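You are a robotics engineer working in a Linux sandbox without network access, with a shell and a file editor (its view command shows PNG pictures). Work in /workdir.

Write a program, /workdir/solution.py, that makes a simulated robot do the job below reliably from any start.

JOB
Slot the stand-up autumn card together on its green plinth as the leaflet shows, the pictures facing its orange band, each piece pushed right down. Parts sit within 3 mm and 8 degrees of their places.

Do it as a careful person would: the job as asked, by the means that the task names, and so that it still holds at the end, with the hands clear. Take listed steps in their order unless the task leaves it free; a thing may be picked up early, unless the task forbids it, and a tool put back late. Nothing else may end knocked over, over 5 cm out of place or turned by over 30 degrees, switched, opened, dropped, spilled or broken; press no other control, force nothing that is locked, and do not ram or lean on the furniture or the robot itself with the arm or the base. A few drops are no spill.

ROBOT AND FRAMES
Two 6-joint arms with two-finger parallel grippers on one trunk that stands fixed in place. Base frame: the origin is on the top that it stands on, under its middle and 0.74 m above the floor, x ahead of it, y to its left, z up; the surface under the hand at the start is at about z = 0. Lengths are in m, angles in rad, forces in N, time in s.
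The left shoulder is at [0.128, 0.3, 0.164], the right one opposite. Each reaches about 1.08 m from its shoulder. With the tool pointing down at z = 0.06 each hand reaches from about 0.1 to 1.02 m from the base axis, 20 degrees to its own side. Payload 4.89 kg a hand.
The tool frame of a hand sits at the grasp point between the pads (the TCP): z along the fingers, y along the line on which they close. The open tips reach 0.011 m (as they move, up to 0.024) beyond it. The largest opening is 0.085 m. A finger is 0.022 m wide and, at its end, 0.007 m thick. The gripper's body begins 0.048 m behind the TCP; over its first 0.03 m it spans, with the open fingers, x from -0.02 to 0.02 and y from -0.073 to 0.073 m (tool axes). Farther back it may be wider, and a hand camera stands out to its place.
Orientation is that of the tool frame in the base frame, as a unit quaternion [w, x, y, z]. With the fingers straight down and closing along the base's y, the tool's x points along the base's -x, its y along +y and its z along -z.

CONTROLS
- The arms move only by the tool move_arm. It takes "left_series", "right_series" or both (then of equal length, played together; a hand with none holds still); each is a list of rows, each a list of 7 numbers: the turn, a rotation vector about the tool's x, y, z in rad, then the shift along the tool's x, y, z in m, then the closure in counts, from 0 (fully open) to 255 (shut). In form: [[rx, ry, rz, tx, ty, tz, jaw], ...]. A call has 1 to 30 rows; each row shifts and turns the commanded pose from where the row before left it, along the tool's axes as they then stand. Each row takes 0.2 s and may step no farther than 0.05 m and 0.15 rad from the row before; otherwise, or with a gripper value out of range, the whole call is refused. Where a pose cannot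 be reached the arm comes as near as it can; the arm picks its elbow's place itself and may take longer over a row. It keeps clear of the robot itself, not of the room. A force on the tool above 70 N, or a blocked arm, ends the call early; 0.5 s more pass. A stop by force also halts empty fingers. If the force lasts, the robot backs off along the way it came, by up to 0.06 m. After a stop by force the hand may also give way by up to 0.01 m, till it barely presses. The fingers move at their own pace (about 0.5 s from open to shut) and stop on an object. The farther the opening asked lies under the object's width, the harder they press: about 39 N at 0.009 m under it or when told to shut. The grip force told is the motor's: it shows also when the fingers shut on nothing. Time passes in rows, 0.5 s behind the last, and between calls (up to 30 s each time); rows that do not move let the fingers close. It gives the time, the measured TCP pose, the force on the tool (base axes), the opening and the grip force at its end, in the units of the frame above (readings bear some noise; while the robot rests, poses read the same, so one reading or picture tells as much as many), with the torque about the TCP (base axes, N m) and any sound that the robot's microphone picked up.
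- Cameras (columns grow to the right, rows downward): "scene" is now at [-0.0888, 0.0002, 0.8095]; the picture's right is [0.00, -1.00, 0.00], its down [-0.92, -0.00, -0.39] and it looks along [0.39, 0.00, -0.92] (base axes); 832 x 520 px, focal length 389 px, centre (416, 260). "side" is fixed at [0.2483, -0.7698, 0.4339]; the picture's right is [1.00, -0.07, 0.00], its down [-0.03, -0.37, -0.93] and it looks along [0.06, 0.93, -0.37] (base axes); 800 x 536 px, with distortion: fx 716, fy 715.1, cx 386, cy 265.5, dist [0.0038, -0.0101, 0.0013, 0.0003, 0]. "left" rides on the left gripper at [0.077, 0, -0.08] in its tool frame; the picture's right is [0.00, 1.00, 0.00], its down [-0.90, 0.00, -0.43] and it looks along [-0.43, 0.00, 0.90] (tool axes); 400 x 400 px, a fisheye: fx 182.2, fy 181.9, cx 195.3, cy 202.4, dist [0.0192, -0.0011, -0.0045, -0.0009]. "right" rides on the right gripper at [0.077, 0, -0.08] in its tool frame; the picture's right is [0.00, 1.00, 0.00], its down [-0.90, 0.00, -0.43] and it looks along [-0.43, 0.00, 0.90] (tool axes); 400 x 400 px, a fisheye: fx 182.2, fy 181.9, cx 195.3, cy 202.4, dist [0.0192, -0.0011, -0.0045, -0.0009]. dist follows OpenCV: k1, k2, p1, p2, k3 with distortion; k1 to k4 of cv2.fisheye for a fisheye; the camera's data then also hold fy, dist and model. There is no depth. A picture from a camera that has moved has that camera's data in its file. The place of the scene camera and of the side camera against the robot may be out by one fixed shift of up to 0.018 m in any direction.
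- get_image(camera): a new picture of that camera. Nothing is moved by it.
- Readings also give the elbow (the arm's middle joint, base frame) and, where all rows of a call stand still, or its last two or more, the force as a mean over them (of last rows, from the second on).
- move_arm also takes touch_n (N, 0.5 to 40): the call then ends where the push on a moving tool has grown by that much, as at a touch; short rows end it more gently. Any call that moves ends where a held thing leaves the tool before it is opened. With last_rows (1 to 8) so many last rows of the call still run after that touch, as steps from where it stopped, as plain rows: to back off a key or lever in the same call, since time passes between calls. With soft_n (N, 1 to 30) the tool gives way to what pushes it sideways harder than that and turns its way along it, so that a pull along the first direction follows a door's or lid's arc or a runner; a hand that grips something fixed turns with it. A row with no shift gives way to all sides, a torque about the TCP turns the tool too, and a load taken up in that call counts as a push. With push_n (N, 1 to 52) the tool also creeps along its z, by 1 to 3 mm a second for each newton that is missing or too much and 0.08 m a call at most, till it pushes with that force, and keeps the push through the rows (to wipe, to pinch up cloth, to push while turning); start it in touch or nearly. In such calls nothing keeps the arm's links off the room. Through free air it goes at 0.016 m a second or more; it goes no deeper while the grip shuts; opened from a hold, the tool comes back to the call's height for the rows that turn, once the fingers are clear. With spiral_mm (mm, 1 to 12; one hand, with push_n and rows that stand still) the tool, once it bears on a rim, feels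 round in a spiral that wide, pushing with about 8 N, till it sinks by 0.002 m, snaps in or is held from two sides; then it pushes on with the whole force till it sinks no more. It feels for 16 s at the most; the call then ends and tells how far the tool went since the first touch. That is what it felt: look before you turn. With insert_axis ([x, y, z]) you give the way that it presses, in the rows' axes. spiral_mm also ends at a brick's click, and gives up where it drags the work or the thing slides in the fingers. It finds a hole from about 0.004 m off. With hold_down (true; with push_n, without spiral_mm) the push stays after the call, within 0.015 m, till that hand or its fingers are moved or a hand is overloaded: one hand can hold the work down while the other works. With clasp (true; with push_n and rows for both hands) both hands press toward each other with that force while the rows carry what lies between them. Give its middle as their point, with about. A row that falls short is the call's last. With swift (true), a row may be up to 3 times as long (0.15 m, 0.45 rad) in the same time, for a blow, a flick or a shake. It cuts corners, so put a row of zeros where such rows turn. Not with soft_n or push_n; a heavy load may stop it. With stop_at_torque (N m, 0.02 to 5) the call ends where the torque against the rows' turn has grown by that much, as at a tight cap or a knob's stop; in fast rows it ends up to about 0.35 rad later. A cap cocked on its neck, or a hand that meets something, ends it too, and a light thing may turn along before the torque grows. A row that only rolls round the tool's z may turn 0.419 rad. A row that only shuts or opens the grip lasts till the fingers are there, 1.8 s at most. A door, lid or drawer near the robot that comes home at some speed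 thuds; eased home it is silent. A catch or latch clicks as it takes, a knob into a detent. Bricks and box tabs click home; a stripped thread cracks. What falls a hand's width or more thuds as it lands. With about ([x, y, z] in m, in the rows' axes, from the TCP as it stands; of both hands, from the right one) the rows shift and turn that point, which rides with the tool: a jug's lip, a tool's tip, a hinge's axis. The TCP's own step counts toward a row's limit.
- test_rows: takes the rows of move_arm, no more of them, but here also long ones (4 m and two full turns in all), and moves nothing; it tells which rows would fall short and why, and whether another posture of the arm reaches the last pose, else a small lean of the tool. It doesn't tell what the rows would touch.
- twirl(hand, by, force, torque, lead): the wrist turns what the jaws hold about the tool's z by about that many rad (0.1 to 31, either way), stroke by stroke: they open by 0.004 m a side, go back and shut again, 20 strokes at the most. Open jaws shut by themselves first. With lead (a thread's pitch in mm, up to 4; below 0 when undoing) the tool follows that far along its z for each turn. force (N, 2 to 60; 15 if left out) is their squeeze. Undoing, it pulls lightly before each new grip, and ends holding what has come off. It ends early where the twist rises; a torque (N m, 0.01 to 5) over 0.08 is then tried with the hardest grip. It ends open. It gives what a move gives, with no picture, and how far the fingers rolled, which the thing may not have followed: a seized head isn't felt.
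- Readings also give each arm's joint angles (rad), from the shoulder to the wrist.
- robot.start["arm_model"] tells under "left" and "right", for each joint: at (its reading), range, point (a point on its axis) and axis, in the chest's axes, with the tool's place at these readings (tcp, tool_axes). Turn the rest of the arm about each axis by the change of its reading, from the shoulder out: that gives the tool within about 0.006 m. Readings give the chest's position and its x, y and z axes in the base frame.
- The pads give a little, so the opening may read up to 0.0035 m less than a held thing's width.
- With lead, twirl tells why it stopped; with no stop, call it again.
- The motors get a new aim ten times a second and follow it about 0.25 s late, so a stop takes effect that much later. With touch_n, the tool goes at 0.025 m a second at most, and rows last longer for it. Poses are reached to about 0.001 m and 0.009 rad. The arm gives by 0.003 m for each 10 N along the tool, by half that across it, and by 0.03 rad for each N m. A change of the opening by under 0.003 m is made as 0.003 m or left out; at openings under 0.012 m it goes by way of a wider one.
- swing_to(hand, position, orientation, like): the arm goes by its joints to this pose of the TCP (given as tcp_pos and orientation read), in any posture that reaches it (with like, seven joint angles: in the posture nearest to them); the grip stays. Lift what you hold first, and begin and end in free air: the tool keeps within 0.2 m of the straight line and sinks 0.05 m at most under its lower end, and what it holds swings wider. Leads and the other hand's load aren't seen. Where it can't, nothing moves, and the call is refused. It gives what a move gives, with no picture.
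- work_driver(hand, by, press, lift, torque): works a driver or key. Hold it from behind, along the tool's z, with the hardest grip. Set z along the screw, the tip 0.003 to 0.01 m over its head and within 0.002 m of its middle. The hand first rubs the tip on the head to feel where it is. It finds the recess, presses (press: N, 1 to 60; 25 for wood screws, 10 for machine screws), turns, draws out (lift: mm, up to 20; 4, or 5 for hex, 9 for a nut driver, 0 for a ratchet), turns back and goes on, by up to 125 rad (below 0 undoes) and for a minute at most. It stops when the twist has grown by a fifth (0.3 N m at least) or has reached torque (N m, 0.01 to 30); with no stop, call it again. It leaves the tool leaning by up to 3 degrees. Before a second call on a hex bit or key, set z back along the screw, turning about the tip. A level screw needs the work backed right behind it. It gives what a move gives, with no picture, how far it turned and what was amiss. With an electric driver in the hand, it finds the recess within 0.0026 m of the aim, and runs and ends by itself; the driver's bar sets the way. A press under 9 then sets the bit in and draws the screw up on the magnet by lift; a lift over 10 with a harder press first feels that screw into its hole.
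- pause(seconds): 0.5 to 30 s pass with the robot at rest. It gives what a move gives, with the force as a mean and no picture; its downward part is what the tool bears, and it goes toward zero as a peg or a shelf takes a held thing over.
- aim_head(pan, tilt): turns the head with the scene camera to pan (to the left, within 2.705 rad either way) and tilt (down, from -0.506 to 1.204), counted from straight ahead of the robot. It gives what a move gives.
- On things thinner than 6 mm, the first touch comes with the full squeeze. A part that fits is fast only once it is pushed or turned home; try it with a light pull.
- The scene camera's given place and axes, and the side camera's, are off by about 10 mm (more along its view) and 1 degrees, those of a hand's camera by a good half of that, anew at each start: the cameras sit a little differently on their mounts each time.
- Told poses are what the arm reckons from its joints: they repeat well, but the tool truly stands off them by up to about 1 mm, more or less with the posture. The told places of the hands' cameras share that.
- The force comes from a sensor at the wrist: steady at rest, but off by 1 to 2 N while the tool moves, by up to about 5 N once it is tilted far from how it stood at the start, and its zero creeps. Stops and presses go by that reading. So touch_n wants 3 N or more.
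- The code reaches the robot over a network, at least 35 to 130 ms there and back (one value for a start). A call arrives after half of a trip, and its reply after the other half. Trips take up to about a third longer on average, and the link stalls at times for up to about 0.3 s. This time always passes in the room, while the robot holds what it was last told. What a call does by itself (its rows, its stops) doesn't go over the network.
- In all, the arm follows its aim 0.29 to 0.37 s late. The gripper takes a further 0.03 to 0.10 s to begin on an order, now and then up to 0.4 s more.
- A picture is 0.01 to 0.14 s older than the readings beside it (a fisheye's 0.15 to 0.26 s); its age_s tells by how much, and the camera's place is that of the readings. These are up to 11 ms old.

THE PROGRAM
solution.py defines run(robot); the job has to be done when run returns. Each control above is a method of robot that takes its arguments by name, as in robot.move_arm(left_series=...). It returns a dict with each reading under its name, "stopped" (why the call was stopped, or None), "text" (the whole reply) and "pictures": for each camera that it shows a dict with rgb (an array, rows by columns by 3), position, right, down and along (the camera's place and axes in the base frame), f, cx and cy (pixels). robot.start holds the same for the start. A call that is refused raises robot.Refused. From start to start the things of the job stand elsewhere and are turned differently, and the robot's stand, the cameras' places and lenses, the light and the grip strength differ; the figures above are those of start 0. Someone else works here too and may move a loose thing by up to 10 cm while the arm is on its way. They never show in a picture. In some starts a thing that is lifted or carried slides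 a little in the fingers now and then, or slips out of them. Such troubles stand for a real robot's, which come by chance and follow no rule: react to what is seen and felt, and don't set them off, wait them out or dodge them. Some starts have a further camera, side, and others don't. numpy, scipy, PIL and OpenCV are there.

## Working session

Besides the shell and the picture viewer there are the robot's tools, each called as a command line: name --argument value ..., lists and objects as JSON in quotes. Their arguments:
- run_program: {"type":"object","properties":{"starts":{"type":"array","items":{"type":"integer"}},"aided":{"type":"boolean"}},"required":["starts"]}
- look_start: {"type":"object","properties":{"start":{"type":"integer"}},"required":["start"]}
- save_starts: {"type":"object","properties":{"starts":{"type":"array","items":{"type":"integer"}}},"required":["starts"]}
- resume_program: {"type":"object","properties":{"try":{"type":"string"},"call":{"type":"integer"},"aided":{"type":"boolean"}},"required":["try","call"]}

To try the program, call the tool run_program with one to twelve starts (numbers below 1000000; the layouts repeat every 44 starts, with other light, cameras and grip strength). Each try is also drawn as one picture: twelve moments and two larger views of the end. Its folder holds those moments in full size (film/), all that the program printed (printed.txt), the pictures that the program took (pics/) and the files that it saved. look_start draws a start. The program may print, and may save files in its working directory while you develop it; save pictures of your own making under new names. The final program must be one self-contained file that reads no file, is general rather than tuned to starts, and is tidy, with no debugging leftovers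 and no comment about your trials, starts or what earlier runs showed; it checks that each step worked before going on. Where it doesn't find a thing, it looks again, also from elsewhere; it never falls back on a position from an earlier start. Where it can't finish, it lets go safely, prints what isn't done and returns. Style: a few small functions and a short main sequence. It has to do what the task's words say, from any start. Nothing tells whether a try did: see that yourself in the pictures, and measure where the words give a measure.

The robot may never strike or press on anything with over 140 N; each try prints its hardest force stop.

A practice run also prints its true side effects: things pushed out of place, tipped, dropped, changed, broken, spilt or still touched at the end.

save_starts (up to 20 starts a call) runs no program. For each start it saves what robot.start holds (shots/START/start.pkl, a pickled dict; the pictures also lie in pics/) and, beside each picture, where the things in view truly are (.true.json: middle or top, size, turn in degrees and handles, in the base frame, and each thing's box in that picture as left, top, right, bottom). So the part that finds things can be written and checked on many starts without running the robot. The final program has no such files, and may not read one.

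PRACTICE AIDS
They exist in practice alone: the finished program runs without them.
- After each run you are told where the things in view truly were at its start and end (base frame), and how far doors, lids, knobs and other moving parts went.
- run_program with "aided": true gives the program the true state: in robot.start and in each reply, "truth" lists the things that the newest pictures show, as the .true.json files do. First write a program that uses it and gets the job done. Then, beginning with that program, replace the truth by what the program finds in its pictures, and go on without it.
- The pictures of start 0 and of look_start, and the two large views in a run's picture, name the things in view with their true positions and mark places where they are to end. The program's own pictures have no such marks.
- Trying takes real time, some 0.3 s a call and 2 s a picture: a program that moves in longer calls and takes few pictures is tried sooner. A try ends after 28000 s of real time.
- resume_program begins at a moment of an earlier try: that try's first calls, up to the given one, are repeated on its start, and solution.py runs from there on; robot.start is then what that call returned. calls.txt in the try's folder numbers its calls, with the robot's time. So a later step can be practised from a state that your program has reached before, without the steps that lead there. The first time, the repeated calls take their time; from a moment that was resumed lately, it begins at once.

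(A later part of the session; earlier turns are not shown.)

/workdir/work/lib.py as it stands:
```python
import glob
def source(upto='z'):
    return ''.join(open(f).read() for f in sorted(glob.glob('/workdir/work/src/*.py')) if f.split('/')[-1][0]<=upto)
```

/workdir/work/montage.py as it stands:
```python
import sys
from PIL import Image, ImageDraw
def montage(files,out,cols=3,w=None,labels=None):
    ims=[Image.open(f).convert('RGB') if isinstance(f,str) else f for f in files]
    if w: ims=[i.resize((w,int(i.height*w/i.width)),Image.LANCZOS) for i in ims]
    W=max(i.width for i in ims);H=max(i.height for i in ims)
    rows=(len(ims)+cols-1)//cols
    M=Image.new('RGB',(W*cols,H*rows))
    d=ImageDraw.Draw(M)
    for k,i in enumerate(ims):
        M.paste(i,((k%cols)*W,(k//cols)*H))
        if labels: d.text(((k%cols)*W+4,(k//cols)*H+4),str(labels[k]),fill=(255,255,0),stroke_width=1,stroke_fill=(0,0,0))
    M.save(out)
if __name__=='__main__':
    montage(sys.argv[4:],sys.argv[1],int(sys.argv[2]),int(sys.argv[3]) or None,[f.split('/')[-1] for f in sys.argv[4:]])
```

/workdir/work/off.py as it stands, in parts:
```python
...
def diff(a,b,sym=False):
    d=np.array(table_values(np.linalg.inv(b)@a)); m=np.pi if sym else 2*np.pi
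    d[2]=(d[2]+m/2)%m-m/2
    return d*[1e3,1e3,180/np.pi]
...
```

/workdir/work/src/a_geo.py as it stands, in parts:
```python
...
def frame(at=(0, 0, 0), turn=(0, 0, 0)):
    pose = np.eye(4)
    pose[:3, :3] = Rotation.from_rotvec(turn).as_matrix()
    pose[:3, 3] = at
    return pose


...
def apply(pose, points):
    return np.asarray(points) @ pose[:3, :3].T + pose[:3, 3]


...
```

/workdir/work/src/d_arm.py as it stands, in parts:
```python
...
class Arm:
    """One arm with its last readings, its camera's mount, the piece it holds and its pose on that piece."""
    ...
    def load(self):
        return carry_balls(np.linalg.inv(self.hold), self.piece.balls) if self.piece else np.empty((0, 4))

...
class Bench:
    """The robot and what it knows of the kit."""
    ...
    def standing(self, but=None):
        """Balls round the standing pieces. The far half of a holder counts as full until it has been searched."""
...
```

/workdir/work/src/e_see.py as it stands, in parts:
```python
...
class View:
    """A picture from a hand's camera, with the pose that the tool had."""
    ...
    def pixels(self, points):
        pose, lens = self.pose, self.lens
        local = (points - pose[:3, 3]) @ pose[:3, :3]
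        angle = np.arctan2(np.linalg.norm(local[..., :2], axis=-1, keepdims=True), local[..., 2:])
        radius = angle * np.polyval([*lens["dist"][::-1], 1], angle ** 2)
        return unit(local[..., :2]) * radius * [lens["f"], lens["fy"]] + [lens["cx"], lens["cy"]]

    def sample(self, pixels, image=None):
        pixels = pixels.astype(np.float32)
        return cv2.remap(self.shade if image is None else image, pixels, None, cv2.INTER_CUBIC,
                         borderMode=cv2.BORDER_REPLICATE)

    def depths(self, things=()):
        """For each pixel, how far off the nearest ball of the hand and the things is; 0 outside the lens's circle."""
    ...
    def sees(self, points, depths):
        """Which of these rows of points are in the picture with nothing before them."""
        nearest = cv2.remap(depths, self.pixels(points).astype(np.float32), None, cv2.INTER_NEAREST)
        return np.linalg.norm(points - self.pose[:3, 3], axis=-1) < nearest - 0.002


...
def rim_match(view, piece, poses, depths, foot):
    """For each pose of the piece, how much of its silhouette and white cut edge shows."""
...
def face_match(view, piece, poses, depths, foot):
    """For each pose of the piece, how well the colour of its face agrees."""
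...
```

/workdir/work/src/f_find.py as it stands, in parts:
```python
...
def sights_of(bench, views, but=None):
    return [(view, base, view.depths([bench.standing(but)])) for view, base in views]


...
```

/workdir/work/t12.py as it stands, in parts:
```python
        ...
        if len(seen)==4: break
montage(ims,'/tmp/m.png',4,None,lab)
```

run_program --starts '[9,12,14,17,18,19,20,22,23,25]' --aided true

```text
start 9: the program ran to its end; ended at 735 s after 483 calls; force stops 0; side effects: ac tree0 is still touched; picture: runs/016_start9/film.png
truly, at the start (base frame, m): green slotted plinth middle [0.235, -0.032, 0.007], turned 164.0 degrees; yellow birch leaf cut-out middle [0.346, -0.232, 0.046], turned -82.0 degrees; red maple leaf cut-out middle [0.246, 0.244, 0.044], turned -111.0 degrees; green beech leaf cut-out middle [0.356, -0.307, 0.047], turned -82.0 degrees; acorn cut-out middle [0.207, -0.251, 0.029], turned -82.0 degrees; acorn cut-out middle [0.287, -0.317, 0.029], turned -82.0 degrees; pumpkin cut-out middle [0.278, 0.328, 0.031], turned -111.0 degrees; toadstool cut-out middle [0.277, -0.242, 0.031], turned -82.0 degrees; woodgrain backdrop middle [0.43, 0.221, 0.053], turned -111.0 degrees; tree panel middle [0.396, 0.294, 0.063], turned -111.0 degrees; tree panel middle [0.359, 0.2, 0.063], turned -111.0 degrees; greeting banner middle [0.318, 0.264, 0.02], turned -111.0 degrees; leaflet middle [0.613, -0.137, 0.133], turned -89.0 degrees; blue birch mask middle [0.446, -0.418, 0.016], turned -65.0 degrees; small slotted holder middle [0.281, -0.278, 0.008], turned -82.0 degrees; blue large acorn mask middle [0.388, -0.438, 0.016], turned -105.0 degrees
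truly, at the end (base frame, m): green slotted plinth middle [0.186, -0.11, 0.007], turned 167.0 degrees; yellow birch leaf cut-out middle [0.332, -0.128, 0.041], turned 53.0 degrees; red maple leaf cut-out middle [0.181, 0.12, 0.017], turned -104.0 degrees; green beech leaf cut-out middle [0.395, -0.246, 0.011], turned -55.0 degrees; acorn cut-out middle [0.127, -0.048, 0.028], turned 167.0 degrees; acorn cut-out middle [0.322, -0.175, 0.009], turned 39.0 degrees; pumpkin cut-out middle [0.222, -0.072, 0.031], turned 167.0 degrees; toadstool cut-out middle [0.277, -0.243, 0.031], turned -82.0 degrees; woodgrain backdrop middle [0.225, -0.073, 0.061], turned 165.0 degrees; tree panel middle [0.189, 0.304, 0.064], turned -79.0 degrees; tree panel middle [0.211, 0.063, 0.002], turned -108.0 degrees; greeting banner middle [0.166, 0.204, 0.018], turned -95.0 degrees; large slotted holder middle [0.177, 0.246, 0.008], turned -79.0 degrees; blue large acorn mask middle [0.388, -0.438, 0.016], turned -105.0 degrees; blue birch mask middle [0.446, -0.418, 0.016], turned -65.0 degrees; blue beech mask middle [0.44, -0.466, 0.016], turned -80.0 degrees

start 12: the program ran to its end; ended at 746 s after 495 calls; force stops 0; side effects: none; picture: runs/016_start12/film.png
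truly, at the start (base frame, m): green slotted plinth middle [0.277, -0.038, 0.007], turned 13.0 degrees; yellow birch leaf cut-out middle [0.333, -0.232, 0.046], turned -102.0 degrees; red maple leaf cut-out middle [0.129, 0.193, 0.044], turned -92.0 degrees; green beech leaf cut-out middle [0.318, -0.306, 0.047], turned -102.0 degrees; acorn cut-out middle [0.196, -0.204, 0.029], turned -102.0 degrees; acorn cut-out middle [0.25, -0.292, 0.029], turned -102.0 degrees; pumpkin cut-out middle [0.132, 0.283, 0.031], turned -92.0 degrees; toadstool cut-out middle [0.265, -0.218, 0.031], turned -102.0 degrees; woodgrain backdrop middle [0.311, 0.233, 0.053], turned -92.0 degrees; tree panel middle [0.254, 0.29, 0.063], turned -92.0 degrees; tree panel middle [0.251, 0.19, 0.063], turned -92.0 degrees; greeting banner middle [0.191, 0.236, 0.02], turned -92.0 degrees; leaflet middle [0.583, -0.094, 0.133], turned -97.0 degrees; blue birch mask middle [0.446, -0.418, 0.016], turned -65.0 degrees; blue beech mask middle [0.44, -0.466, 0.016], turned -80.0 degrees
truly, at the end (base frame, m): green slotted plinth middle [0.279, -0.038, 0.007], turned 13.0 degrees; yellow birch leaf cut-out middle [0.229, -0.063, 0.045], turned 13.0 degrees; red maple leaf cut-out middle [0.097, 0.176, 0.013], turned -86.0 degrees; green beech leaf cut-out middle [0.333, -0.001, 0.016], turned 6.0 degrees; acorn cut-out middle [0.207, -0.181, 0.039], turned -70.0 degrees; acorn cut-out middle [0.359, -0.068, 0.028], turned 13.0 degrees; pumpkin cut-out middle [0.132, 0.282, 0.031], turned -92.0 degrees; toadstool cut-out middle [0.315, -0.078, 0.03], turned 13.0 degrees; woodgrain backdrop middle [0.31, 0.229, 0.053], turned -91.0 degrees; tree panel middle [0.252, 0.289, 0.063], turned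 -92.0 degrees; tree panel middle [0.195, 0.107, 0.017], turned -71.0 degrees; greeting banner middle [0.227, 0.169, 0.033], turned -59.0 degrees; large slotted holder middle [0.22, 0.235, 0.008], turned -92.0 degrees; blue large acorn mask middle [0.388, -0.438, 0.016], turned -105.0 degrees; blue birch mask middle [0.446, -0.418, 0.016], turned -65.0 degrees; small slotted holder middle [0.258, -0.253, 0.008], turned -101.0 degrees

start 14: the program ran to its end; ended at 671 s after 418 calls; force stops 0; side effects: none; picture: runs/016_start14/film.png
truly, at the start (base frame, m): green slotted plinth middle [0.297, 0.028, 0.007], turned 22.0 degrees; yellow birch leaf cut-out middle [0.272, -0.196, 0.046], turned -109.0 degrees; red maple leaf cut-out middle [0.227, 0.232, 0.044], turned -72.0 degrees; green beech leaf cut-out middle [0.247, -0.268, 0.047], turned -109.0 degrees; acorn cut-out middle [0.139, -0.151, 0.029], turned -109.0 degrees; acorn cut-out middle [0.181, -0.245, 0.029], turned -109.0 degrees; pumpkin cut-out middle [0.2, 0.317, 0.031], turned -72.0 degrees; toadstool cut-out middle [0.205, -0.173, 0.031], turned -109.0 degrees; woodgrain backdrop middle [0.385, 0.33, 0.053], turned -72.0 degrees; tree panel middle [0.313, 0.365, 0.063], turned -72.0 degrees; tree panel middle [0.343, 0.27, 0.063], turned -72.0 degrees; greeting banner middle [0.271, 0.293, 0.02], turned -72.0 degrees; leaflet middle [0.558, -0.019, 0.133], turned -89.0 degrees; large slotted holder middle [0.299, 0.302, 0.008], turned -72.0 degrees; blue birch mask middle [0.396, -0.368, 0.016], turned -65.0 degrees
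truly, at the end (base frame, m): green slotted plinth middle [0.3, 0.031, 0.007], turned 23.0 degrees; yellow birch leaf cut-out middle [0.254, 0.001, 0.045], turned 23.0 degrees; red maple leaf cut-out middle [0.305, 0.02, 0.043], turned 23.0 degrees; green beech leaf cut-out middle [0.355, 0.043, 0.046], turned 23.0 degrees; acorn cut-out middle [0.296, -0.039, 0.038], turned -21.0 degrees; acorn cut-out middle [0.252, -0.04, 0.028], turned 23.0 degrees; pumpkin cut-out middle [0.354, 0.126, 0.016], turned -162.0 degrees; toadstool cut-out middle [0.342, -0.002, 0.03], turned 23.0 degrees; woodgrain backdrop middle [0.386, 0.329, 0.053], turned -72.0 degrees; tree panel middle [0.362, 0.093, 0.074], turned 113.0 degrees; tree panel middle [0.255, 0.078, 0.072], turned 74.0 degrees; greeting banner middle [0.289, 0.264, 0.03], turned -55.0 degrees; large slotted holder middle [0.3, 0.302, 0.008], turned -72.0 degrees; blue birch mask middle [0.396, -0.368, 0.016], turned -65.0 degrees; blue large acorn mask middle [0.338, -0.388, 0.016], turned -105.0 degrees; blue beech mask middle [0.39, -0.416, 0.016], turned -80.0 degrees

start 17: the program ran to its end; ended at 609 s after 361 calls; force stops 0; side effects: none; picture: runs/016_start17/film.png
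truly, at the start (base frame, m): green slotted plinth middle [0.292, -0.01, 0.007], turned 25.0 degrees; yellow birch leaf cut-out middle [0.329, -0.197, 0.046], turned -90.0 degrees; red maple leaf cut-out middle [0.189, 0.229, 0.044], turned -98.0 degrees; green beech leaf cut-out middle [0.329, -0.273, 0.047], turned -90.0 degrees; acorn cut-out middle [0.189, -0.197, 0.029], turned -90.0 degrees; acorn cut-out middle [0.259, -0.273, 0.029], turned -90.0 degrees; pumpkin cut-out middle [0.201, 0.318, 0.031], turned -98.0 degrees; toadstool cut-out middle [0.259, -0.197, 0.031], turned -90.0 degrees; woodgrain backdrop middle [0.373, 0.249, 0.053], turned -98.0 degrees; tree panel middle [0.323, 0.312, 0.063], turned -98.0 degrees; tree panel middle [0.31, 0.213, 0.063], turned -98.0 degrees; greeting banner middle [0.254, 0.265, 0.02], turned -98.0 degrees; leaflet middle [0.546, 0.0, 0.133], turned -88.0 degrees; large slotted holder middle [0.284, 0.261, 0.008], turned -98.0 degrees; blue birch mask middle [0.396, -0.368, 0.016], turned -65.0 degrees; small slotted holder middle [0.259, -0.233, 0.008], turned -90.0 degrees
truly, at the end (base frame, m): green slotted plinth middle [0.292, -0.01, 0.007], turned 25.0 degrees; yellow birch leaf cut-out middle [0.28, -0.161, 0.017], turned -39.0 degrees; red maple leaf cut-out middle [0.305, 0.223, 0.017], turned -53.0 degrees; green beech leaf cut-out middle [0.345, 0.006, 0.046], turned 25.0 degrees; acorn cut-out middle [0.247, -0.083, 0.028], turned 25.0 degrees; acorn cut-out middle [0.283, -0.252, 0.039], turned -73.0 degrees; pumpkin cut-out middle [0.288, -0.063, 0.03], turned 26.0 degrees; toadstool cut-out middle [0.335, -0.041, 0.03], turned 25.0 degrees; woodgrain backdrop middle [0.273, 0.029, 0.052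], turned 25.0 degrees; tree panel middle [0.404, 0.1, 0.014], turned 55.0 degrees; tree panel middle [0.203, -0.01, 0.072], turned 116.0 degrees; greeting banner middle [0.284, 0.009, 0.11], turned 26.0 degrees; leaflet middle [0.546, 0.0, 0.133], turned -88.0 degrees; small slotted holder middle [0.259, -0.233, 0.008], turned -90.0 degrees; large slotted holder middle [0.284, 0.261, 0.008], turned -98.0 degrees; blue birch mask middle [0.396, -0.368, 0.016], turned -65.0 degrees

start 18: the program ran to its end; ended at 654 s after 396 calls; force stops 0; side effects: none; picture: runs/016_start18/film.png
truly, at the start (base frame, m): green slotted plinth middle [0.334, 0.469, 0.007], turned 159.0 degrees; yellow birch leaf cut-out middle [0.308, 0.257, 0.046], turned -89.0 degrees; red maple leaf cut-out middle [0.197, 0.662, 0.044], turned -61.0 degrees; green beech leaf cut-out middle [0.309, 0.182, 0.047], turned -89.0 degrees; acorn cut-out middle [0.168, 0.255, 0.029], turned -89.0 degrees; acorn cut-out middle [0.239, 0.18, 0.029], turned -89.0 degrees; pumpkin cut-out middle [0.154, 0.741, 0.031], turned -61.0 degrees; toadstool cut-out middle [0.238, 0.256, 0.031], turned -89.0 degrees; woodgrain backdrop middle [0.334, 0.788, 0.053], turned -61.0 degrees; tree panel middle [0.256, 0.808, 0.063], turned -61.0 degrees; tree panel middle [0.304, 0.721, 0.063], turned -61.0 degrees; greeting banner middle [0.229, 0.73, 0.02], turned -61.0 degrees; blue beech mask middle [0.44, 0.034, 0.016], turned -80.0 degrees; blue birch mask middle [0.446, 0.082, 0.016], turned -65.0 degrees; blue maple mask middle [0.442, -0.014, 0.016], turned -110.0 degrees; blue large acorn mask middle [0.388, 0.062, 0.016], turned -105.0 degrees
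truly, at the end (base frame, m): green slotted plinth middle [0.334, 0.474, 0.007], turned 158.0 degrees; yellow birch leaf cut-out middle [0.389, 0.462, 0.045], turned 158.0 degrees; red maple leaf cut-out middle [0.231, 0.572, 0.002], turned -58.0 degrees; green beech leaf cut-out middle [0.288, 0.504, 0.046], turned 158.0 degrees; acorn cut-out middle [0.419, 0.49, 0.028], turned 157.0 degrees; acorn cut-out middle [0.317, 0.342, 0.002], turned 9.0 degrees; pumpkin cut-out middle [0.335, 0.574, 0.021], turned 88.0 degrees; toadstool cut-out middle [0.238, 0.256, 0.031], turned -91.0 degrees; woodgrain backdrop middle [0.317, 0.434, 0.052], turned 157.0 degrees; tree panel middle [0.437, 0.607, 0.002], turned -14.0 degrees; tree panel middle [0.246, 0.47, 0.072], turned -112.0 degrees; greeting banner middle [0.317, 0.516, 0.016], turned 119.0 degrees; large slotted holder middle [0.255, 0.744, 0.008], turned -61.0 degrees; leaflet middle [0.577, 0.524, 0.133], turned -89.0 degrees; woodgrain stamp bar middle [0.31, -0.33, 0.036], turned -90.0 degrees; small slotted holder middle [0.238, 0.22, 0.008], turned -89.0 degrees

start 19: the program ran to its end; ended at 601 s after 358 calls; force stops 0; side effects: none; picture: runs/016_start19/film.png
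truly, at the start (base frame, m): green slotted plinth middle [0.191, -0.068, 0.007], turned 160.0 degrees; yellow birch leaf cut-out middle [0.332, -0.258, 0.046], turned -98.0 degrees; red maple leaf cut-out middle [0.267, 0.18, 0.044], turned -100.0 degrees; green beech leaf cut-out middle [0.321, -0.333, 0.047], turned -98.0 degrees; acorn cut-out middle [0.194, -0.238, 0.029], turned -98.0 degrees; acorn cut-out middle [0.252, -0.323, 0.029], turned -98.0 degrees; pumpkin cut-out middle [0.283, 0.268, 0.031], turned -100.0 degrees; toadstool cut-out middle [0.263, -0.248, 0.031], turned -98.0 degrees; woodgrain backdrop middle [0.452, 0.193, 0.053], turned -100.0 degrees; tree panel middle [0.404, 0.258, 0.063], turned -100.0 degrees; tree panel middle [0.388, 0.159, 0.063], turned -100.0 degrees; greeting banner middle [0.334, 0.214, 0.02], turned -100.0 degrees; leaflet middle [0.615, -0.049, 0.133], turned -91.0 degrees; large slotted holder middle [0.364, 0.209, 0.008], turned -100.0 degrees; blue birch mask middle [0.446, -0.418, 0.016], turned -65.0 degrees
truly, at the end (base frame, m): green slotted plinth middle [0.19, -0.066, 0.007], turned 160.0 degrees; yellow birch leaf cut-out middle [0.244, -0.075, 0.045], turned 160.0 degrees; red maple leaf cut-out middle [0.26, 0.001, 0.011], turned -165.0 degrees; green beech leaf cut-out middle [0.141, -0.038, 0.046], turned 160.0 degrees; acorn cut-out middle [0.138, 0.003, 0.028], turned 159.0 degrees; acorn cut-out middle [0.274, -0.047, 0.028], turned 160.0 degrees; pumpkin cut-out middle [0.23, -0.03, 0.03], turned 160.0 degrees; toadstool cut-out middle [0.196, -0.078, 0.016], turned 98.0 degrees; woodgrain backdrop middle [0.175, -0.106, 0.052], turned 160.0 degrees; tree panel middle [0.321, 0.191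, 0.034], turned -102.0 degrees; tree panel middle [0.444, 0.09, 0.017], turned -102.0 degrees; greeting banner middle [0.335, 0.214, 0.02], turned -100.0 degrees; large slotted holder middle [0.364, 0.209, 0.008], turned -100.0 degrees; blue large acorn mask middle [0.388, -0.438, 0.016], turned -105.0 degrees; blue birch mask middle [0.446, -0.418, 0.016], turned -65.0 degrees; leaflet middle [0.615, -0.049, 0.133], turned -91.0 degrees

start 20: the program ran to its end; ended at 629 s after 357 calls; force stops 0; side effects: none; picture: runs/016_start20/film.png
truly, at the start (base frame, m): green slotted plinth middle [0.364, -0.033, 0.007], turned 154.0 degrees; yellow birch leaf cut-out middle [0.367, -0.241, 0.046], turned -93.0 degrees; red maple leaf cut-out middle [0.271, 0.18, 0.044], turned -91.0 degrees; green beech leaf cut-out middle [0.363, -0.317, 0.047], turned -93.0 degrees; acorn cut-out middle [0.227, -0.234, 0.029], turned -93.0 degrees; acorn cut-out middle [0.293, -0.313, 0.029], turned -93.0 degrees; pumpkin cut-out middle [0.273, 0.27, 0.031], turned -91.0 degrees; toadstool cut-out middle [0.297, -0.238, 0.031], turned -93.0 degrees; woodgrain backdrop middle [0.452, 0.221, 0.053], turned -91.0 degrees; tree panel middle [0.395, 0.278, 0.063], turned -91.0 degrees; tree panel middle [0.393, 0.178, 0.063], turned -91.0 degrees; greeting banner middle [0.332, 0.223, 0.02], turned -91.0 degrees; leaflet middle [0.613, -0.026, 0.133], turned -89.0 degrees; blue birch mask middle [0.446, -0.418, 0.016], turned -65.0 degrees; small slotted holder middle [0.295, -0.273, 0.008], turned -93.0 degrees; blue large acorn mask middle [0.388, -0.438, 0.016], turned -105.0 degrees
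truly, at the end (base frame, m): green slotted plinth middle [0.363, -0.034, 0.007], turned 154.0 degrees; yellow birch leaf cut-out middle [0.418, -0.049, 0.045], turned 154.0 degrees; red maple leaf cut-out middle [0.368, -0.025, 0.043], turned 154.0 degrees; green beech leaf cut-out middle [0.364, -0.106, 0.056], turned 80.0 degrees; acorn cut-out middle [0.304, -0.1, 0.024], turned 49.0 degrees; acorn cut-out middle [0.445, -0.064, 0.038], turned 131.0 degrees; pumpkin cut-out middle [0.407, -0.003, 0.03], turned 154.0 degrees; toadstool cut-out middle [0.36, 0.019, 0.03], turned 154.0 degrees; woodgrain backdrop middle [0.345, -0.073, 0.052], turned 155.0 degrees; tree panel middle [0.275, -0.034, 0.072], turned -116.0 degrees; tree panel middle [0.419, -0.102, 0.072], turned -115.0 degrees; greeting banner middle [0.364, 0.153, 0.03], turned -126.0 degrees; large slotted holder middle [0.363, 0.223, 0.008], turned -91.0 degrees; blue large acorn mask middle [0.388, -0.438, 0.016], turned -105.0 degrees; blue birch mask middle [0.446, -0.418, 0.016], turned -65.0 degrees; blue beech mask middle [0.44, -0.466, 0.016], turned -80.0 degrees

start 22: the program ran to its end; ended at 707 s after 427 calls; force stops 0; side effects: none; picture: runs/016_start22/film.png
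truly, at the start (base frame, m): green slotted plinth middle [0.262, -0.092, 0.007], turned 156.0 degrees; yellow birch leaf cut-out middle [0.439, -0.269, 0.046], turned -91.0 degrees; red maple leaf cut-out middle [0.256, 0.157, 0.044], turned -94.0 degrees; green beech leaf cut-out middle [0.438, -0.345, 0.047], turned -91.0 degrees; acorn cut-out middle [0.299, -0.266, 0.029], turned -91.0 degrees; acorn cut-out middle [0.368, -0.343, 0.029], turned -91.0 degrees; pumpkin cut-out middle [0.263, 0.247, 0.031], turned -94.0 degrees; toadstool cut-out middle [0.369, -0.267, 0.031], turned -91.0 degrees; woodgrain backdrop middle [0.439, 0.189, 0.053], turned -94.0 degrees; tree panel middle [0.385, 0.249, 0.063], turned -94.0 degrees; tree panel middle [0.378, 0.149, 0.063], turned -94.0 degrees; greeting banner middle [0.319, 0.198, 0.02], turned -94.0 degrees; large slotted holder middle [0.349, 0.196, 0.008], turned -94.0 degrees; leaflet middle [0.591, -0.094, 0.133], turned -92.0 degrees; blue birch mask middle [0.446, -0.468, 0.016], turned -65.0 degrees; small slotted holder middle [0.369, -0.303, 0.008], turned -91.0 degrees
truly, at the end (base frame, m): green slotted plinth middle [0.26, -0.091, 0.007], turned 156.0 degrees; yellow birch leaf cut-out middle [0.314, -0.104, 0.045], turned 157.0 degrees; red maple leaf cut-out middle [0.265, -0.08, 0.043], turned 156.0 degrees; green beech leaf cut-out middle [0.415, -0.195, 0.01], turned -19.0 degrees; acorn cut-out middle [0.344, -0.077, 0.028], turned 156.0 degrees; acorn cut-out middle [0.212, -0.019, 0.028], turned 157.0 degrees; pumpkin cut-out middle [0.302, -0.058, 0.03], turned 157.0 degrees; toadstool cut-out middle [0.254, -0.038, 0.03], turned 156.0 degrees; woodgrain backdrop middle [0.243,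 -0.131, 0.052], turned 156.0 degrees; tree panel middle [0.145, -0.051, 0.012], turned -113.0 degrees; tree panel middle [0.432, 0.014, 0.009], turned -23.0 degrees; greeting banner middle [0.319, 0.198, 0.02], turned -94.0 degrees; large slotted holder middle [0.349, 0.196, 0.008], turned -94.0 degrees; small slotted holder middle [0.368, -0.303, 0.008], turned -91.0 degrees; folded yellow t-shirt middle [0.307, 0.635, 0.031], turned -89.0 degrees; folded yellow t-shirt middle [0.31, 0.639, 0.01], turned -91.0 degrees

start 23: the program ran to its end; ended at 254 s after 145 calls; force stops 0; side effects: none; picture: runs/016_start23/film.png
truly, at the start (base frame, m): green slotted plinth middle [0.342, -0.075, 0.007], turned -107.0 degrees; yellow birch leaf cut-out middle [0.325, -0.275, 0.046], turned -89.0 degrees; red maple leaf cut-out middle [0.125, 0.157, 0.044], turned -89.0 degrees; green beech leaf cut-out middle [0.326, -0.351, 0.047], turned -89.0 degrees; acorn cut-out middle [0.185, -0.277, 0.029], turned -89.0 degrees; acorn cut-out middle [0.256, -0.352, 0.029], turned -89.0 degrees; pumpkin cut-out middle [0.123, 0.247, 0.031], turned -89.0 degrees; toadstool cut-out middle [0.255, -0.276, 0.031], turned -89.0 degrees; woodgrain backdrop middle [0.304, 0.205, 0.053], turned -89.0 degrees; tree panel middle [0.245, 0.259, 0.063], turned -89.0 degrees; tree panel middle [0.247, 0.159, 0.063], turned -89.0 degrees; greeting banner middle [0.184, 0.203, 0.02], turned -89.0 degrees; leaflet middle [0.588, -0.074, 0.133], turned -92.0 degrees; blue birch mask middle [0.446, -0.468, 0.016], turned -65.0 degrees; small slotted holder middle [0.255, -0.312, 0.008], turned -89.0 degrees; blue large acorn mask middle [0.388, -0.488, 0.016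], turned -105.0 degrees
truly, at the end (base frame, m): green slotted plinth middle [0.342, -0.075, 0.007], turned -107.0 degrees; yellow birch leaf cut-out middle [0.325, -0.275, 0.046], turned -89.0 degrees; red maple leaf cut-out middle [0.125, 0.157, 0.044], turned -89.0 degrees; green beech leaf cut-out middle [0.326, -0.351, 0.047], turned -89.0 degrees; acorn cut-out middle [0.318, 0.008, 0.028], turned -107.0 degrees; acorn cut-out middle [0.276, -0.206, 0.014], turned 73.0 degrees; pumpkin cut-out middle [0.123, 0.247, 0.031], turned -89.0 degrees; toadstool cut-out middle [0.255, -0.276, 0.031], turned -89.0 degrees; woodgrain backdrop middle [0.304, 0.205, 0.053], turned -89.0 degrees; tree panel middle [0.245, 0.259, 0.063], turned -89.0 degrees; tree panel middle [0.247, 0.159, 0.063], turned -89.0 degrees; greeting banner middle [0.184, 0.203, 0.02], turned -89.0 degrees; large slotted holder middle [0.214, 0.203, 0.008], turned -89.0 degrees; folded yellow t-shirt middle [0.307, 0.635, 0.031], turned -89.0 degrees; folded yellow t-shirt middle [0.31, 0.639, 0.01], turned -91.0 degrees

start 25: the program ran to its end; ended at 595 s after 339 calls; force stops 0; side effects: none; picture: runs/016_start25/film.png
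truly, at the start (base frame, m): green slotted plinth middle [0.21, -0.007, 0.007], turned -176.0 degrees; yellow birch leaf cut-out middle [0.345, -0.202, 0.046], turned -92.0 degrees; red maple leaf cut-out middle [0.219, 0.175, 0.044], turned -70.0 degrees; green beech leaf cut-out middle [0.343, -0.278, 0.047], turned -92.0 degrees; acorn cut-out middle [0.205, -0.198, 0.029], turned -92.0 degrees; acorn cut-out middle [0.273, -0.276, 0.029], turned -92.0 degrees; pumpkin cut-out middle [0.189, 0.259, 0.031], turned -70.0 degrees; toadstool cut-out middle [0.275, -0.2, 0.031], turned -92.0 degrees; woodgrain backdrop middle [0.373, 0.278, 0.053], turned -70.0 degrees; tree panel middle [0.3, 0.311, 0.063], turned -70.0 degrees; tree panel middle [0.334, 0.217, 0.063], turned -70.0 degrees; greeting banner middle [0.26, 0.237, 0.02], turned -70.0 degrees; leaflet middle [0.544, -0.132, 0.133], turned -92.0 degrees; large slotted holder middle [0.289, 0.248, 0.008], turned -70.0 degrees; folded yellow t-shirt middle [0.307, 0.685, 0.031], turned -89.0 degrees; folded yellow t-shirt middle [0.31, 0.689, 0.01], turned -91.0 degrees
truly, at the end (base frame, m): green slotted plinth middle [0.21, -0.008, 0.007], turned -176.0 degrees; yellow birch leaf cut-out middle [0.264, 0.006, 0.045], turned -176.0 degrees; red maple leaf cut-out middle [0.209, 0.002, 0.043], turned -176.0 degrees; green beech leaf cut-out middle [0.154, -0.004, 0.046], turned -176.0 degrees; acorn cut-out middle [0.175, -0.028, 0.038], turned 115.0 degrees; acorn cut-out middle [0.279, 0.045, 0.028], turned -175.0 degrees; pumpkin cut-out middle [0.233, 0.041, 0.03], turned -176.0 degrees; toadstool cut-out middle [0.181, 0.037, 0.03], turned -176.0 degrees; woodgrain backdrop middle [0.213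, -0.051, 0.052], turned -175.0 degrees; tree panel middle [0.133, -0.052, 0.072], turned -85.0 degrees; tree panel middle [0.281, 0.08, 0.012], turned -79.0 degrees; greeting banner middle [0.272, 0.189, 0.03], turned -94.0 degrees; large slotted holder middle [0.29, 0.248, 0.008], turned -70.0 degrees; small slotted holder middle [0.274, -0.236, 0.008], turned -91.0 degrees; blue large acorn mask middle [0.388, -0.438, 0.016], turned -105.0 degrees; blue birch mask middle [0.446, -0.418, 0.016], turned -65.0 degrees
```

```bash
cd /workdir/runs; for s in 9 12 14 17 18 19 20 22 23 25; do echo == $s; grep  "Trouble\|END\|MOVED\|unseen\|Error" 016_start$s/notes.txt | cut -c1-150 | head -14; done; cd ../work; cat > t13.py <<'E'
import pickle,numpy as np,glob
for f in sorted(glob.glob('/workdir/runs/016*/drops.pkl')):
    for i,d in enumerate(pickle.load(open(f,'rb'))):
        t=d['truth']; print(f.split('/')[3][9:],i,t['name'].split()[-2][:8],'h%.0f'%(d['at'][2,3]*1e3),'away %.0f'%(1e3*np.linalg.norm(d['at'][:2,3]-t['centre'][:2])),'tilt',t['tilt'],[int(z*1e3) for z in t['foot_top_z']],d['second']-d['first'],d['end']-d['second'],end=' | ' if i%2==0 else '\n')
    print()
E
python t13.py
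```

```text
== 9
 294.8 DROP 178 toadstool Trouble('the right arm did not arrive: stopped in row 2 (right hand): the held thing left the tool; the commanded pose is no
 522.2 MOVED plinth (0.235, -0.032, 164.0) -> (0.186, -0.11, 167.0)
 522.2 MOVED small holder (0.282, -0.277, -83.0) -> (0.282, -0.28, -82.0)
 522.2 DROP 337 backdrop Trouble('the plinth is not where it was')
 727.3 MOVED large holder (0.347, 0.253, -111.0) -> (0.339, 0.282, -105.0)
 731.6 MOVED large holder (0.339, 0.282, -105.0) -> (0.3, 0.248, -100.0)
 734.4 MOVED large holder (0.3, 0.248, -100.0) -> (0.177, 0.246, -79.0)
 734.4 END 483 10
== 12
 233.4 MOVED plinth (0.277, -0.038, 13.0) -> (0.279, -0.039, 13.0)
 240.3 DROP 141 pumpkin Trouble('no clear way for the right arm')
 586.9 DROP 374 backdrop Trouble('the backdrop did not go into its place')
 745.6 END 495 8
== 14
 451.7 MOVED plinth (0.297, 0.028, 22.0) -> (0.298, 0.03, 22.0)
 521.6 DROP 321 backdrop Trouble('the backdrop did not go into its place')
 670.5 END 418 4
== 17
 608.8 END 361 4
== 18
 393.9 DROP 231 maple Trouble('the left arm did not arrive: stopped in row 14 (left hand): the held thing left the tool; the commanded pose is now the
 613.9 MOVED plinth (0.334, 0.469, 159.0) -> (0.334, 0.472, 158.0)
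 627.0 MOVED plinth (0.334, 0.472, 158.0) -> (0.334, 0.474, 158.0)
 654.0 END 396 6
== 19
 598.3 DROP 356 banner Trouble('the fingers met something on their way to the banner')
 600.7 END 358 4
== 20
 629.1 END 357 4
== 22
 215.2 MOVED plinth (0.262, -0.091, 156.0) -> (0.26, -0.091, 156.0)
 424.3 DROP 243 beech Trouble('the right arm did not arrive: stopped in row 12 (right hand): the held thing left the tool; the commanded pose is now t
 707.0 END 427 5
== 23
 248.1 DROP 142 pumpkin Trouble('no clear way for the right arm')
    raise Trouble(f"no clear way for the {arm.side} arm")
<run_path>.Trouble: no clear way for the right arm
    raise Trouble(f"the {self.side} arm did not arrive: {stopped or 'out of reach'}")
<run_path>.Trouble: the right arm did not arrive: out of reach
 253.9 END 145 1
== 25
 594.4 END 339 3
12 0 acorn h51 away 22 tilt 0 [15, 63] 5 4 | 12 1 pumpkin h44 away 0 tilt 0 [5, 58] 4 3
12 2 toadstoo h44 away 0 tilt 0 [4, 56] 5 4 | 12 3 leaf h148 away 54 tilt 0 [15, 92] 5 4
12 4 leaf h114 away 35 tilt 90 [14, 17] 5 4 | 12 5 tree h74 away 59 tilt 96 [-3, 28] 5 4
12 6 tree h142 away 4 tilt 0 [5, 121] 5 4 | 12 7 greeting h117 away 55 tilt 1 [15, 50] 5 4

14 0 acorn h60 away 53 tilt 0 [14, 62] 5 4 | 14 1 pumpkin h167 away 70 tilt 90 [14, 17] 5 4
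14 2 tree h121 away 28 tilt 0 [14, 130] 5 4 | 14 3 greeting h95 away 37 tilt 0 [15, 45] 5 4

17 0 acorn h178 away 46 tilt 0 [15, 63] 5 4 | 17 1 leaf h117 away 58 tilt 90 [15, 18] 5 4
17 2 leaf h81 away 51 tilt 112 [13, 54] 5 4 | 17 3 tree h119 away 51 tilt 90 [0, 28] 5 3

18 0 acorn h149 away 12 tilt 90 [0, 3] 5 4 | 18 1 pumpkin h144 away 14 tilt 63 [-12, 53] 5 4
18 2 toadstoo h144 away 1 tilt 0 [5, 57] 5 4 | 18 3 leaf h120 away 52 tilt 90 [0, 3] 5 4
18 4 tree h141 away 176 tilt 90 [0, 3] 5 4 | 18 5 greeting h162 away 27 tilt 90 [14, 17] 5 4

19 0 toadstoo h152 away 27 tilt 0 [14, 66] 5 4 | 19 1 leaf h127 away 42 tilt 78 [-3, 25] 5 4
19 2 tree h97 away 140 tilt 90 [15, 18] 5 4 | 19 3 tree h84 away 119 tilt 108 [15, 53] 5 4

20 0 acorn h150 away 41 tilt 0 [14, 62] 5 4 | 20 1 acorn h75 away 34 tilt 0 [0, 48] 5 4
20 2 leaf h121 away 39 tilt 2 [14, 98] 5 4 | 20 3 greeting h112 away 63 tilt 0 [15, 45] 5 4

22 0 pumpkin h44 away 1 tilt 0 [4, 57] 5 4 | 22 1 leaf h115 away 35 tilt 102 [-2, 21] 5 4
22 2 tree h130 away 213 tilt 82 [0, 19] 5 4 | 22 3 tree h129 away 53 tilt 101 [0, 25] 5 4
22 4 greeting h73 away 59 tilt 0 [5, 35] 5 4 | 
23 0 acorn h152 away 76 tilt 94 [-2, 29] 5 4 | 
25 0 acorn h54 away 23 tilt 0 [14, 62] 5 4 | 25 1 tree h130 away 125 tilt 88 [0, 24] 5 4
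25 2 greeting h103 away 51 tilt 0 [15, 45] 5 4 | 
9 0 acorn h175 away 30 tilt 0 [15, 63] 5 4 | 9 1 pumpkin h44 away 1 tilt 0 [4, 57] 5 4
9 2 toadstoo h46 away 2 tilt 0 [5, 57] 5 4 | 9 3 leaf h49 away 20 tilt 0 [0, 82] 5 4
9 4 leaf h67 away 34 tilt 100 [-4, 34] 5 4 | 9 5 leaf h49 away 47 tilt 102 [-1, 23] 5 4
9 6 woodgrai h43 away 0 tilt 9 [14, 108] 5 4 | 9 7 tree h74 away 91 tilt 2 [5, 121] 5 4
9 8 tree h120 away 99 tilt 90 [0, 3] 5 4 | 9 9 greeting h103 away 92 tilt 90 [15, 22] 5 4
```

```bash
cd /workdir/work; cat > dd.py <<'E'
# the practice drops, offline
import sys,pickle,glob,time; sys.path.insert(0,'/workdir/work')
from lib import source; exec(source())
from montage import montage
from PIL import Image
note=lambda *a:None
np.set_printoptions(precision=2,suppress=True,linewidth=170)
class R0: start={}
def state(l):
    b=Bench(R0)
    for bd,(p,s) in zip(b.boards,l['boards']): bd.pose,bd.searched=p,s
    for p,(k,pl) in zip(b.pieces,l['pieces']): p.board,p.place=(None if k is None else b.boards[k]),pl
    return b
def view_of(l,b=None):
    a=Arm(R0,l['side']); a.reading=l['reading']; a.opening=l['opening']; a.mount=l['mount']
    if b and l['piece'] is not None: a.piece,a.hold=b.pieces[l['piece']],l['hold']
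    return View(a,l['picture'])
def drops(pat='016*'):
    for f in sorted(glob.glob(f'/workdir/runs/{pat}/drops.pkl')):
        L=pickle.load(open(f.replace('drops','log'),'rb'))
        for i,d in enumerate(pickle.load(open(f,'rb'))):
            d['id']='%s.%d'%(f.split('/')[3][9:],i); d['L']=L
            yield d
def crop(v,c,half=60,size=180,overlay=None):
    u=v.pixels(np.array(c,float)); x0,y0=int(u[0])-half,int(u[1])-half; k=size/(2*half)
    im=np.array(Image.fromarray(v.lens['rgb']).crop((x0,y0,x0+2*half,y0+2*half)).resize((size,size),Image.BICUBIC))
    for pts in overlay or []:
        for q in (v.pixels(pts)-[x0,y0]+0.5)*k-0.5: cv2.circle(im,(int(round(q[0])),int(round(q[1]))),0 if size<250 else 1,(255,0,255),-1)
    return Image.fromarray(im)
if __name__=='__main__':
    ims=[];lab=[]
    for d in drops():
        ims.append(crop(view_of(d['L'][d['first']+1]),d['truth']['centre'])); lab.append(d['id'])
    montage(ims,'/tmp/m.png',7,None,lab)
E
python dd.py
```

```text
(no output)
```

View /tmp/m.png

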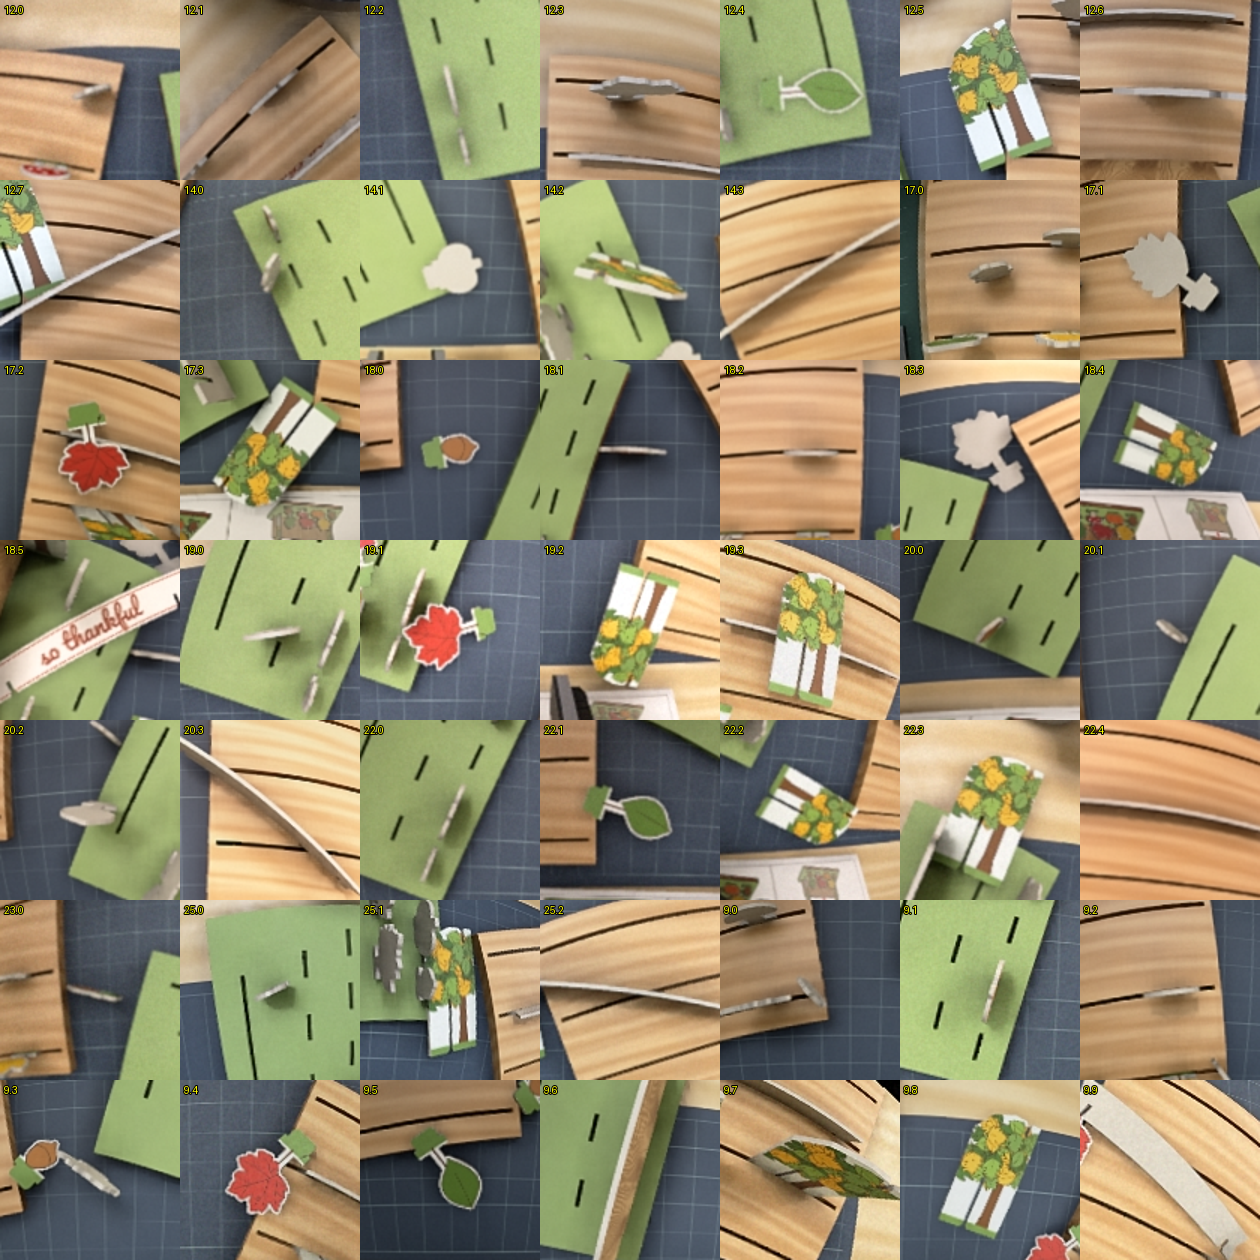

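```bash
cd /workdir/work; cat > t14.py <<'E'
from dd import *
for f in sorted(glob.glob('/workdir/runs/01[56]*/log.pkl')):
    L=pickle.load(open(f,'rb')); b=state(L[min(25,len(L)-1)]); o=[]
    for side in('left','right'):
        acc={}
        for l in L[:24]:
            if l['side']!=side: continue
            v=view_of(l); D=v.depths([b.standing()])
            for bd in b.boards[::2]:
                g=np.array([(x,y,bd.top) for x in np.linspace(-.45,.45,14)*bd.size[0] for y in np.linspace(-.45,.45,14)*bd.size[1]])
                P=apply(bd.pose,g)[None]; s=v.sees(P,D)[0]; c=v.sample(v.pixels(P))[0][s]
                acc.setdefault(bd.name,[]).append(np.c_[c[:,1],-np.diff(c)])
        o+=[np.median(np.vstack(a),0) for a in acc.values()]
    print(f.split('/')[3],*o)
E
python t14.py 2>&1 | grep -v Warn
```

```text
  return _methods._mean(a, axis=axis, dtype=dtype,
  ret = um.true_divide(
015_start0 [ 5.35 -0.09  0.36] [5.15 0.21 0.27] [ 5.46 -0.1   0.37] [5.33 0.18 0.24]
015_start10 [ 5.32 -0.11  0.34] [5.13 0.2  0.24] [ 5.46 -0.11  0.34] [5.27 0.18 0.22]
015_start11 [ 5.34 -0.08  0.38] [5.08 0.23 0.28] [ 5.3  -0.11  0.4 ] [5.03 0.2  0.3 ]
015_start13 [ 5.39 -0.12  0.32] [5.15 0.21 0.25] [ 5.39 -0.14  0.29] [5.19 0.17 0.2 ]
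015_start16 [ 5.63 -0.06  0.32] [5.35 0.2  0.28] [ 5.34 -0.1   0.36] [5.16 0.18 0.25]
015_start21 [ 5.39 -0.1   0.34] [5.2  0.2  0.23] [ 5.29 -0.11  0.34] [5.14 0.19 0.23]
015_start24 [ 5.43 -0.08  0.38] [5.23 0.22 0.29] [ 5.36 -0.18  0.36] [5.2  0.12 0.25]
015_start3 [ 5.44 -0.16  0.3 ] [5.25 0.15 0.21] [ 5.32 -0.12  0.34] [5.14 0.18 0.23]
015_start4 [ 5.23 -0.11  0.38] [4.96 0.21 0.3 ] [ 5.39 -0.15  0.36] [5.22 0.16 0.25]
015_start5 [ 5.39 -0.09  0.37] [5.18 0.2  0.26] [ 5.43 -0.13  0.37] [5.31 0.14 0.2 ]
015_start7 [ 5.44 -0.09  0.41] [5.27 0.19 0.3 ] [ 5.4  -0.09  0.4 ] [5.31 0.18 0.27]
015_start8 [ 5.26 -0.11  0.36] [5.2  0.2  0.27] [ 5.46 -0.16  0.32] [nan nan nan]
016_start12 [ 5.33 -0.13  0.31] [5.09 0.18 0.2 ] [ 5.37 -0.1   0.35] [5.19 0.2  0.22]
016_start14 [ 5.41 -0.08  0.4 ] [5.27 0.2  0.3 ] [ 5.36 -0.08  0.41] [5.24 0.19 0.28]
016_start17 [ 5.29 -0.1   0.41] [5.08 0.21 0.32] [ 5.33 -0.11  0.4 ] [5.17 0.2  0.29]
016_start18 [ 5.27 -0.08  0.37] [5.22 0.21 0.25] [ 5.31 -0.12  0.32] [nan nan nan]
016_start19 [ 5.45 -0.07  0.36] [5.21 0.22 0.29] [ 5.39 -0.08  0.37] [5.27 0.22 0.28]
016_start20 [ 5.42 -0.06  0.37] [5.28 0.19 0.28] [ 5.3  -0.08  0.38] [5.24 0.19 0.27]
016_start22 [ 5.37 -0.04  0.4 ] [5.19 0.28 0.32] [ 5.31 -0.08  0.38] [5.17 0.22 0.29]
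016_start23 [ 5.28 -0.16  0.36] [5.   0.15 0.25] [ 5.33 -0.1   0.39] [5.22 0.2  0.26]
016_start25 [ 5.36 -0.14  0.35] [5.2  0.18 0.25] [ 5.32 -0.13  0.34] [5.18 0.16 0.22]
016_start9 [ 5.37 -0.11  0.38] [5.18 0.2  0.29] [ 5.3  -0.11  0.37] [5.15 0.18 0.27]
```

```bash
cd /workdir/work; cat > t15.py <<'E'
from dd import *
d=next(drops()); b=state(d['L'][d['first']]); V=[view_of(l) for l in d['L'][d['first']:d['end']]]
for p in b.pieces:
    S=sights_of(b,[(V[0],np.eye(4))]); P=np.array([frame(d['truth']['centre'])]*1000)
    t=time.time(); rim_match(V[0],p,P,S[0][2],-1); t1=time.time(); face_match(V[0],p,P,S[0][2],-1); print(p.name,len(p.rim),len(p.face),'%.3f %.3f'%(t1-t,time.time()-t1))
E
python t15.py; nproc; python -c "import numpy,cv2,scipy;print(numpy.__version__,cv2.__version__,scipy.__version__)"
```

```text
acorn 45 27 0.076 0.016
acorn 45 27 0.077 0.017
pumpkin 55 47 0.103 0.029
toadstool 59 31 0.098 0.015
birch 93 69 0.140 0.034
maple 89 70 0.131 0.035
beech 80 54 0.133 0.030
backdrop 233 616 0.465 0.424
tree 156 217 0.311 0.141
tree 156 217 0.264 0.130
banner 164 181 0.303 0.094
2
2.3.5 4.12.0 1.16.1
```

```bash
cd /workdir/work; cat > t16.py <<'E'
from dd import *
def odds(view,piece):
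    tint=-np.diff(cv2.GaussianBlur(view.shade,(0,0),0.7))
    bins=np.clip(np.round(tint/0.025+30),0,99).astype(int)
    counts=np.zeros((100,100),np.float32); m=view.depths()>1
    np.add.at(counts,(bins[m][:,0],bins[m][:,1]),1/m.sum())
    common=cv2.GaussianBlur(counts,(0,0),1)[bins[...,0],bins[...,1]]/0.025**2
    own=sum(np.exp(-0.5*np.sum((tint-t)**2,-1)/s**2)/(2*np.pi*s*s) for t,s in((piece.tints[0],0.18),((0.07,0.1),0.07)))/2
    own=own*(view.shade[...,1]>4.3)
    return own/(own+common+0.05)
ims=[];lab=[]
for d in list(drops())[::3]:
    b=state(d['L'][d['first']]); v=view_of(d['L'][d['first']]); p=b.pieces[d['k']]
    ims.append(crop(v,d['truth']['centre'],80,200)); o=odds(v,p)
    v.lens=dict(v.lens,rgb=np.uint8(255*np.dstack([o]*3))); ims.append(crop(v,d['truth']['centre'],80,200)); lab+=[d['id'],p.name]
montage(ims,'/tmp/m.png',6,None,lab)
E
python t16.py
```

```text
(no output)
```

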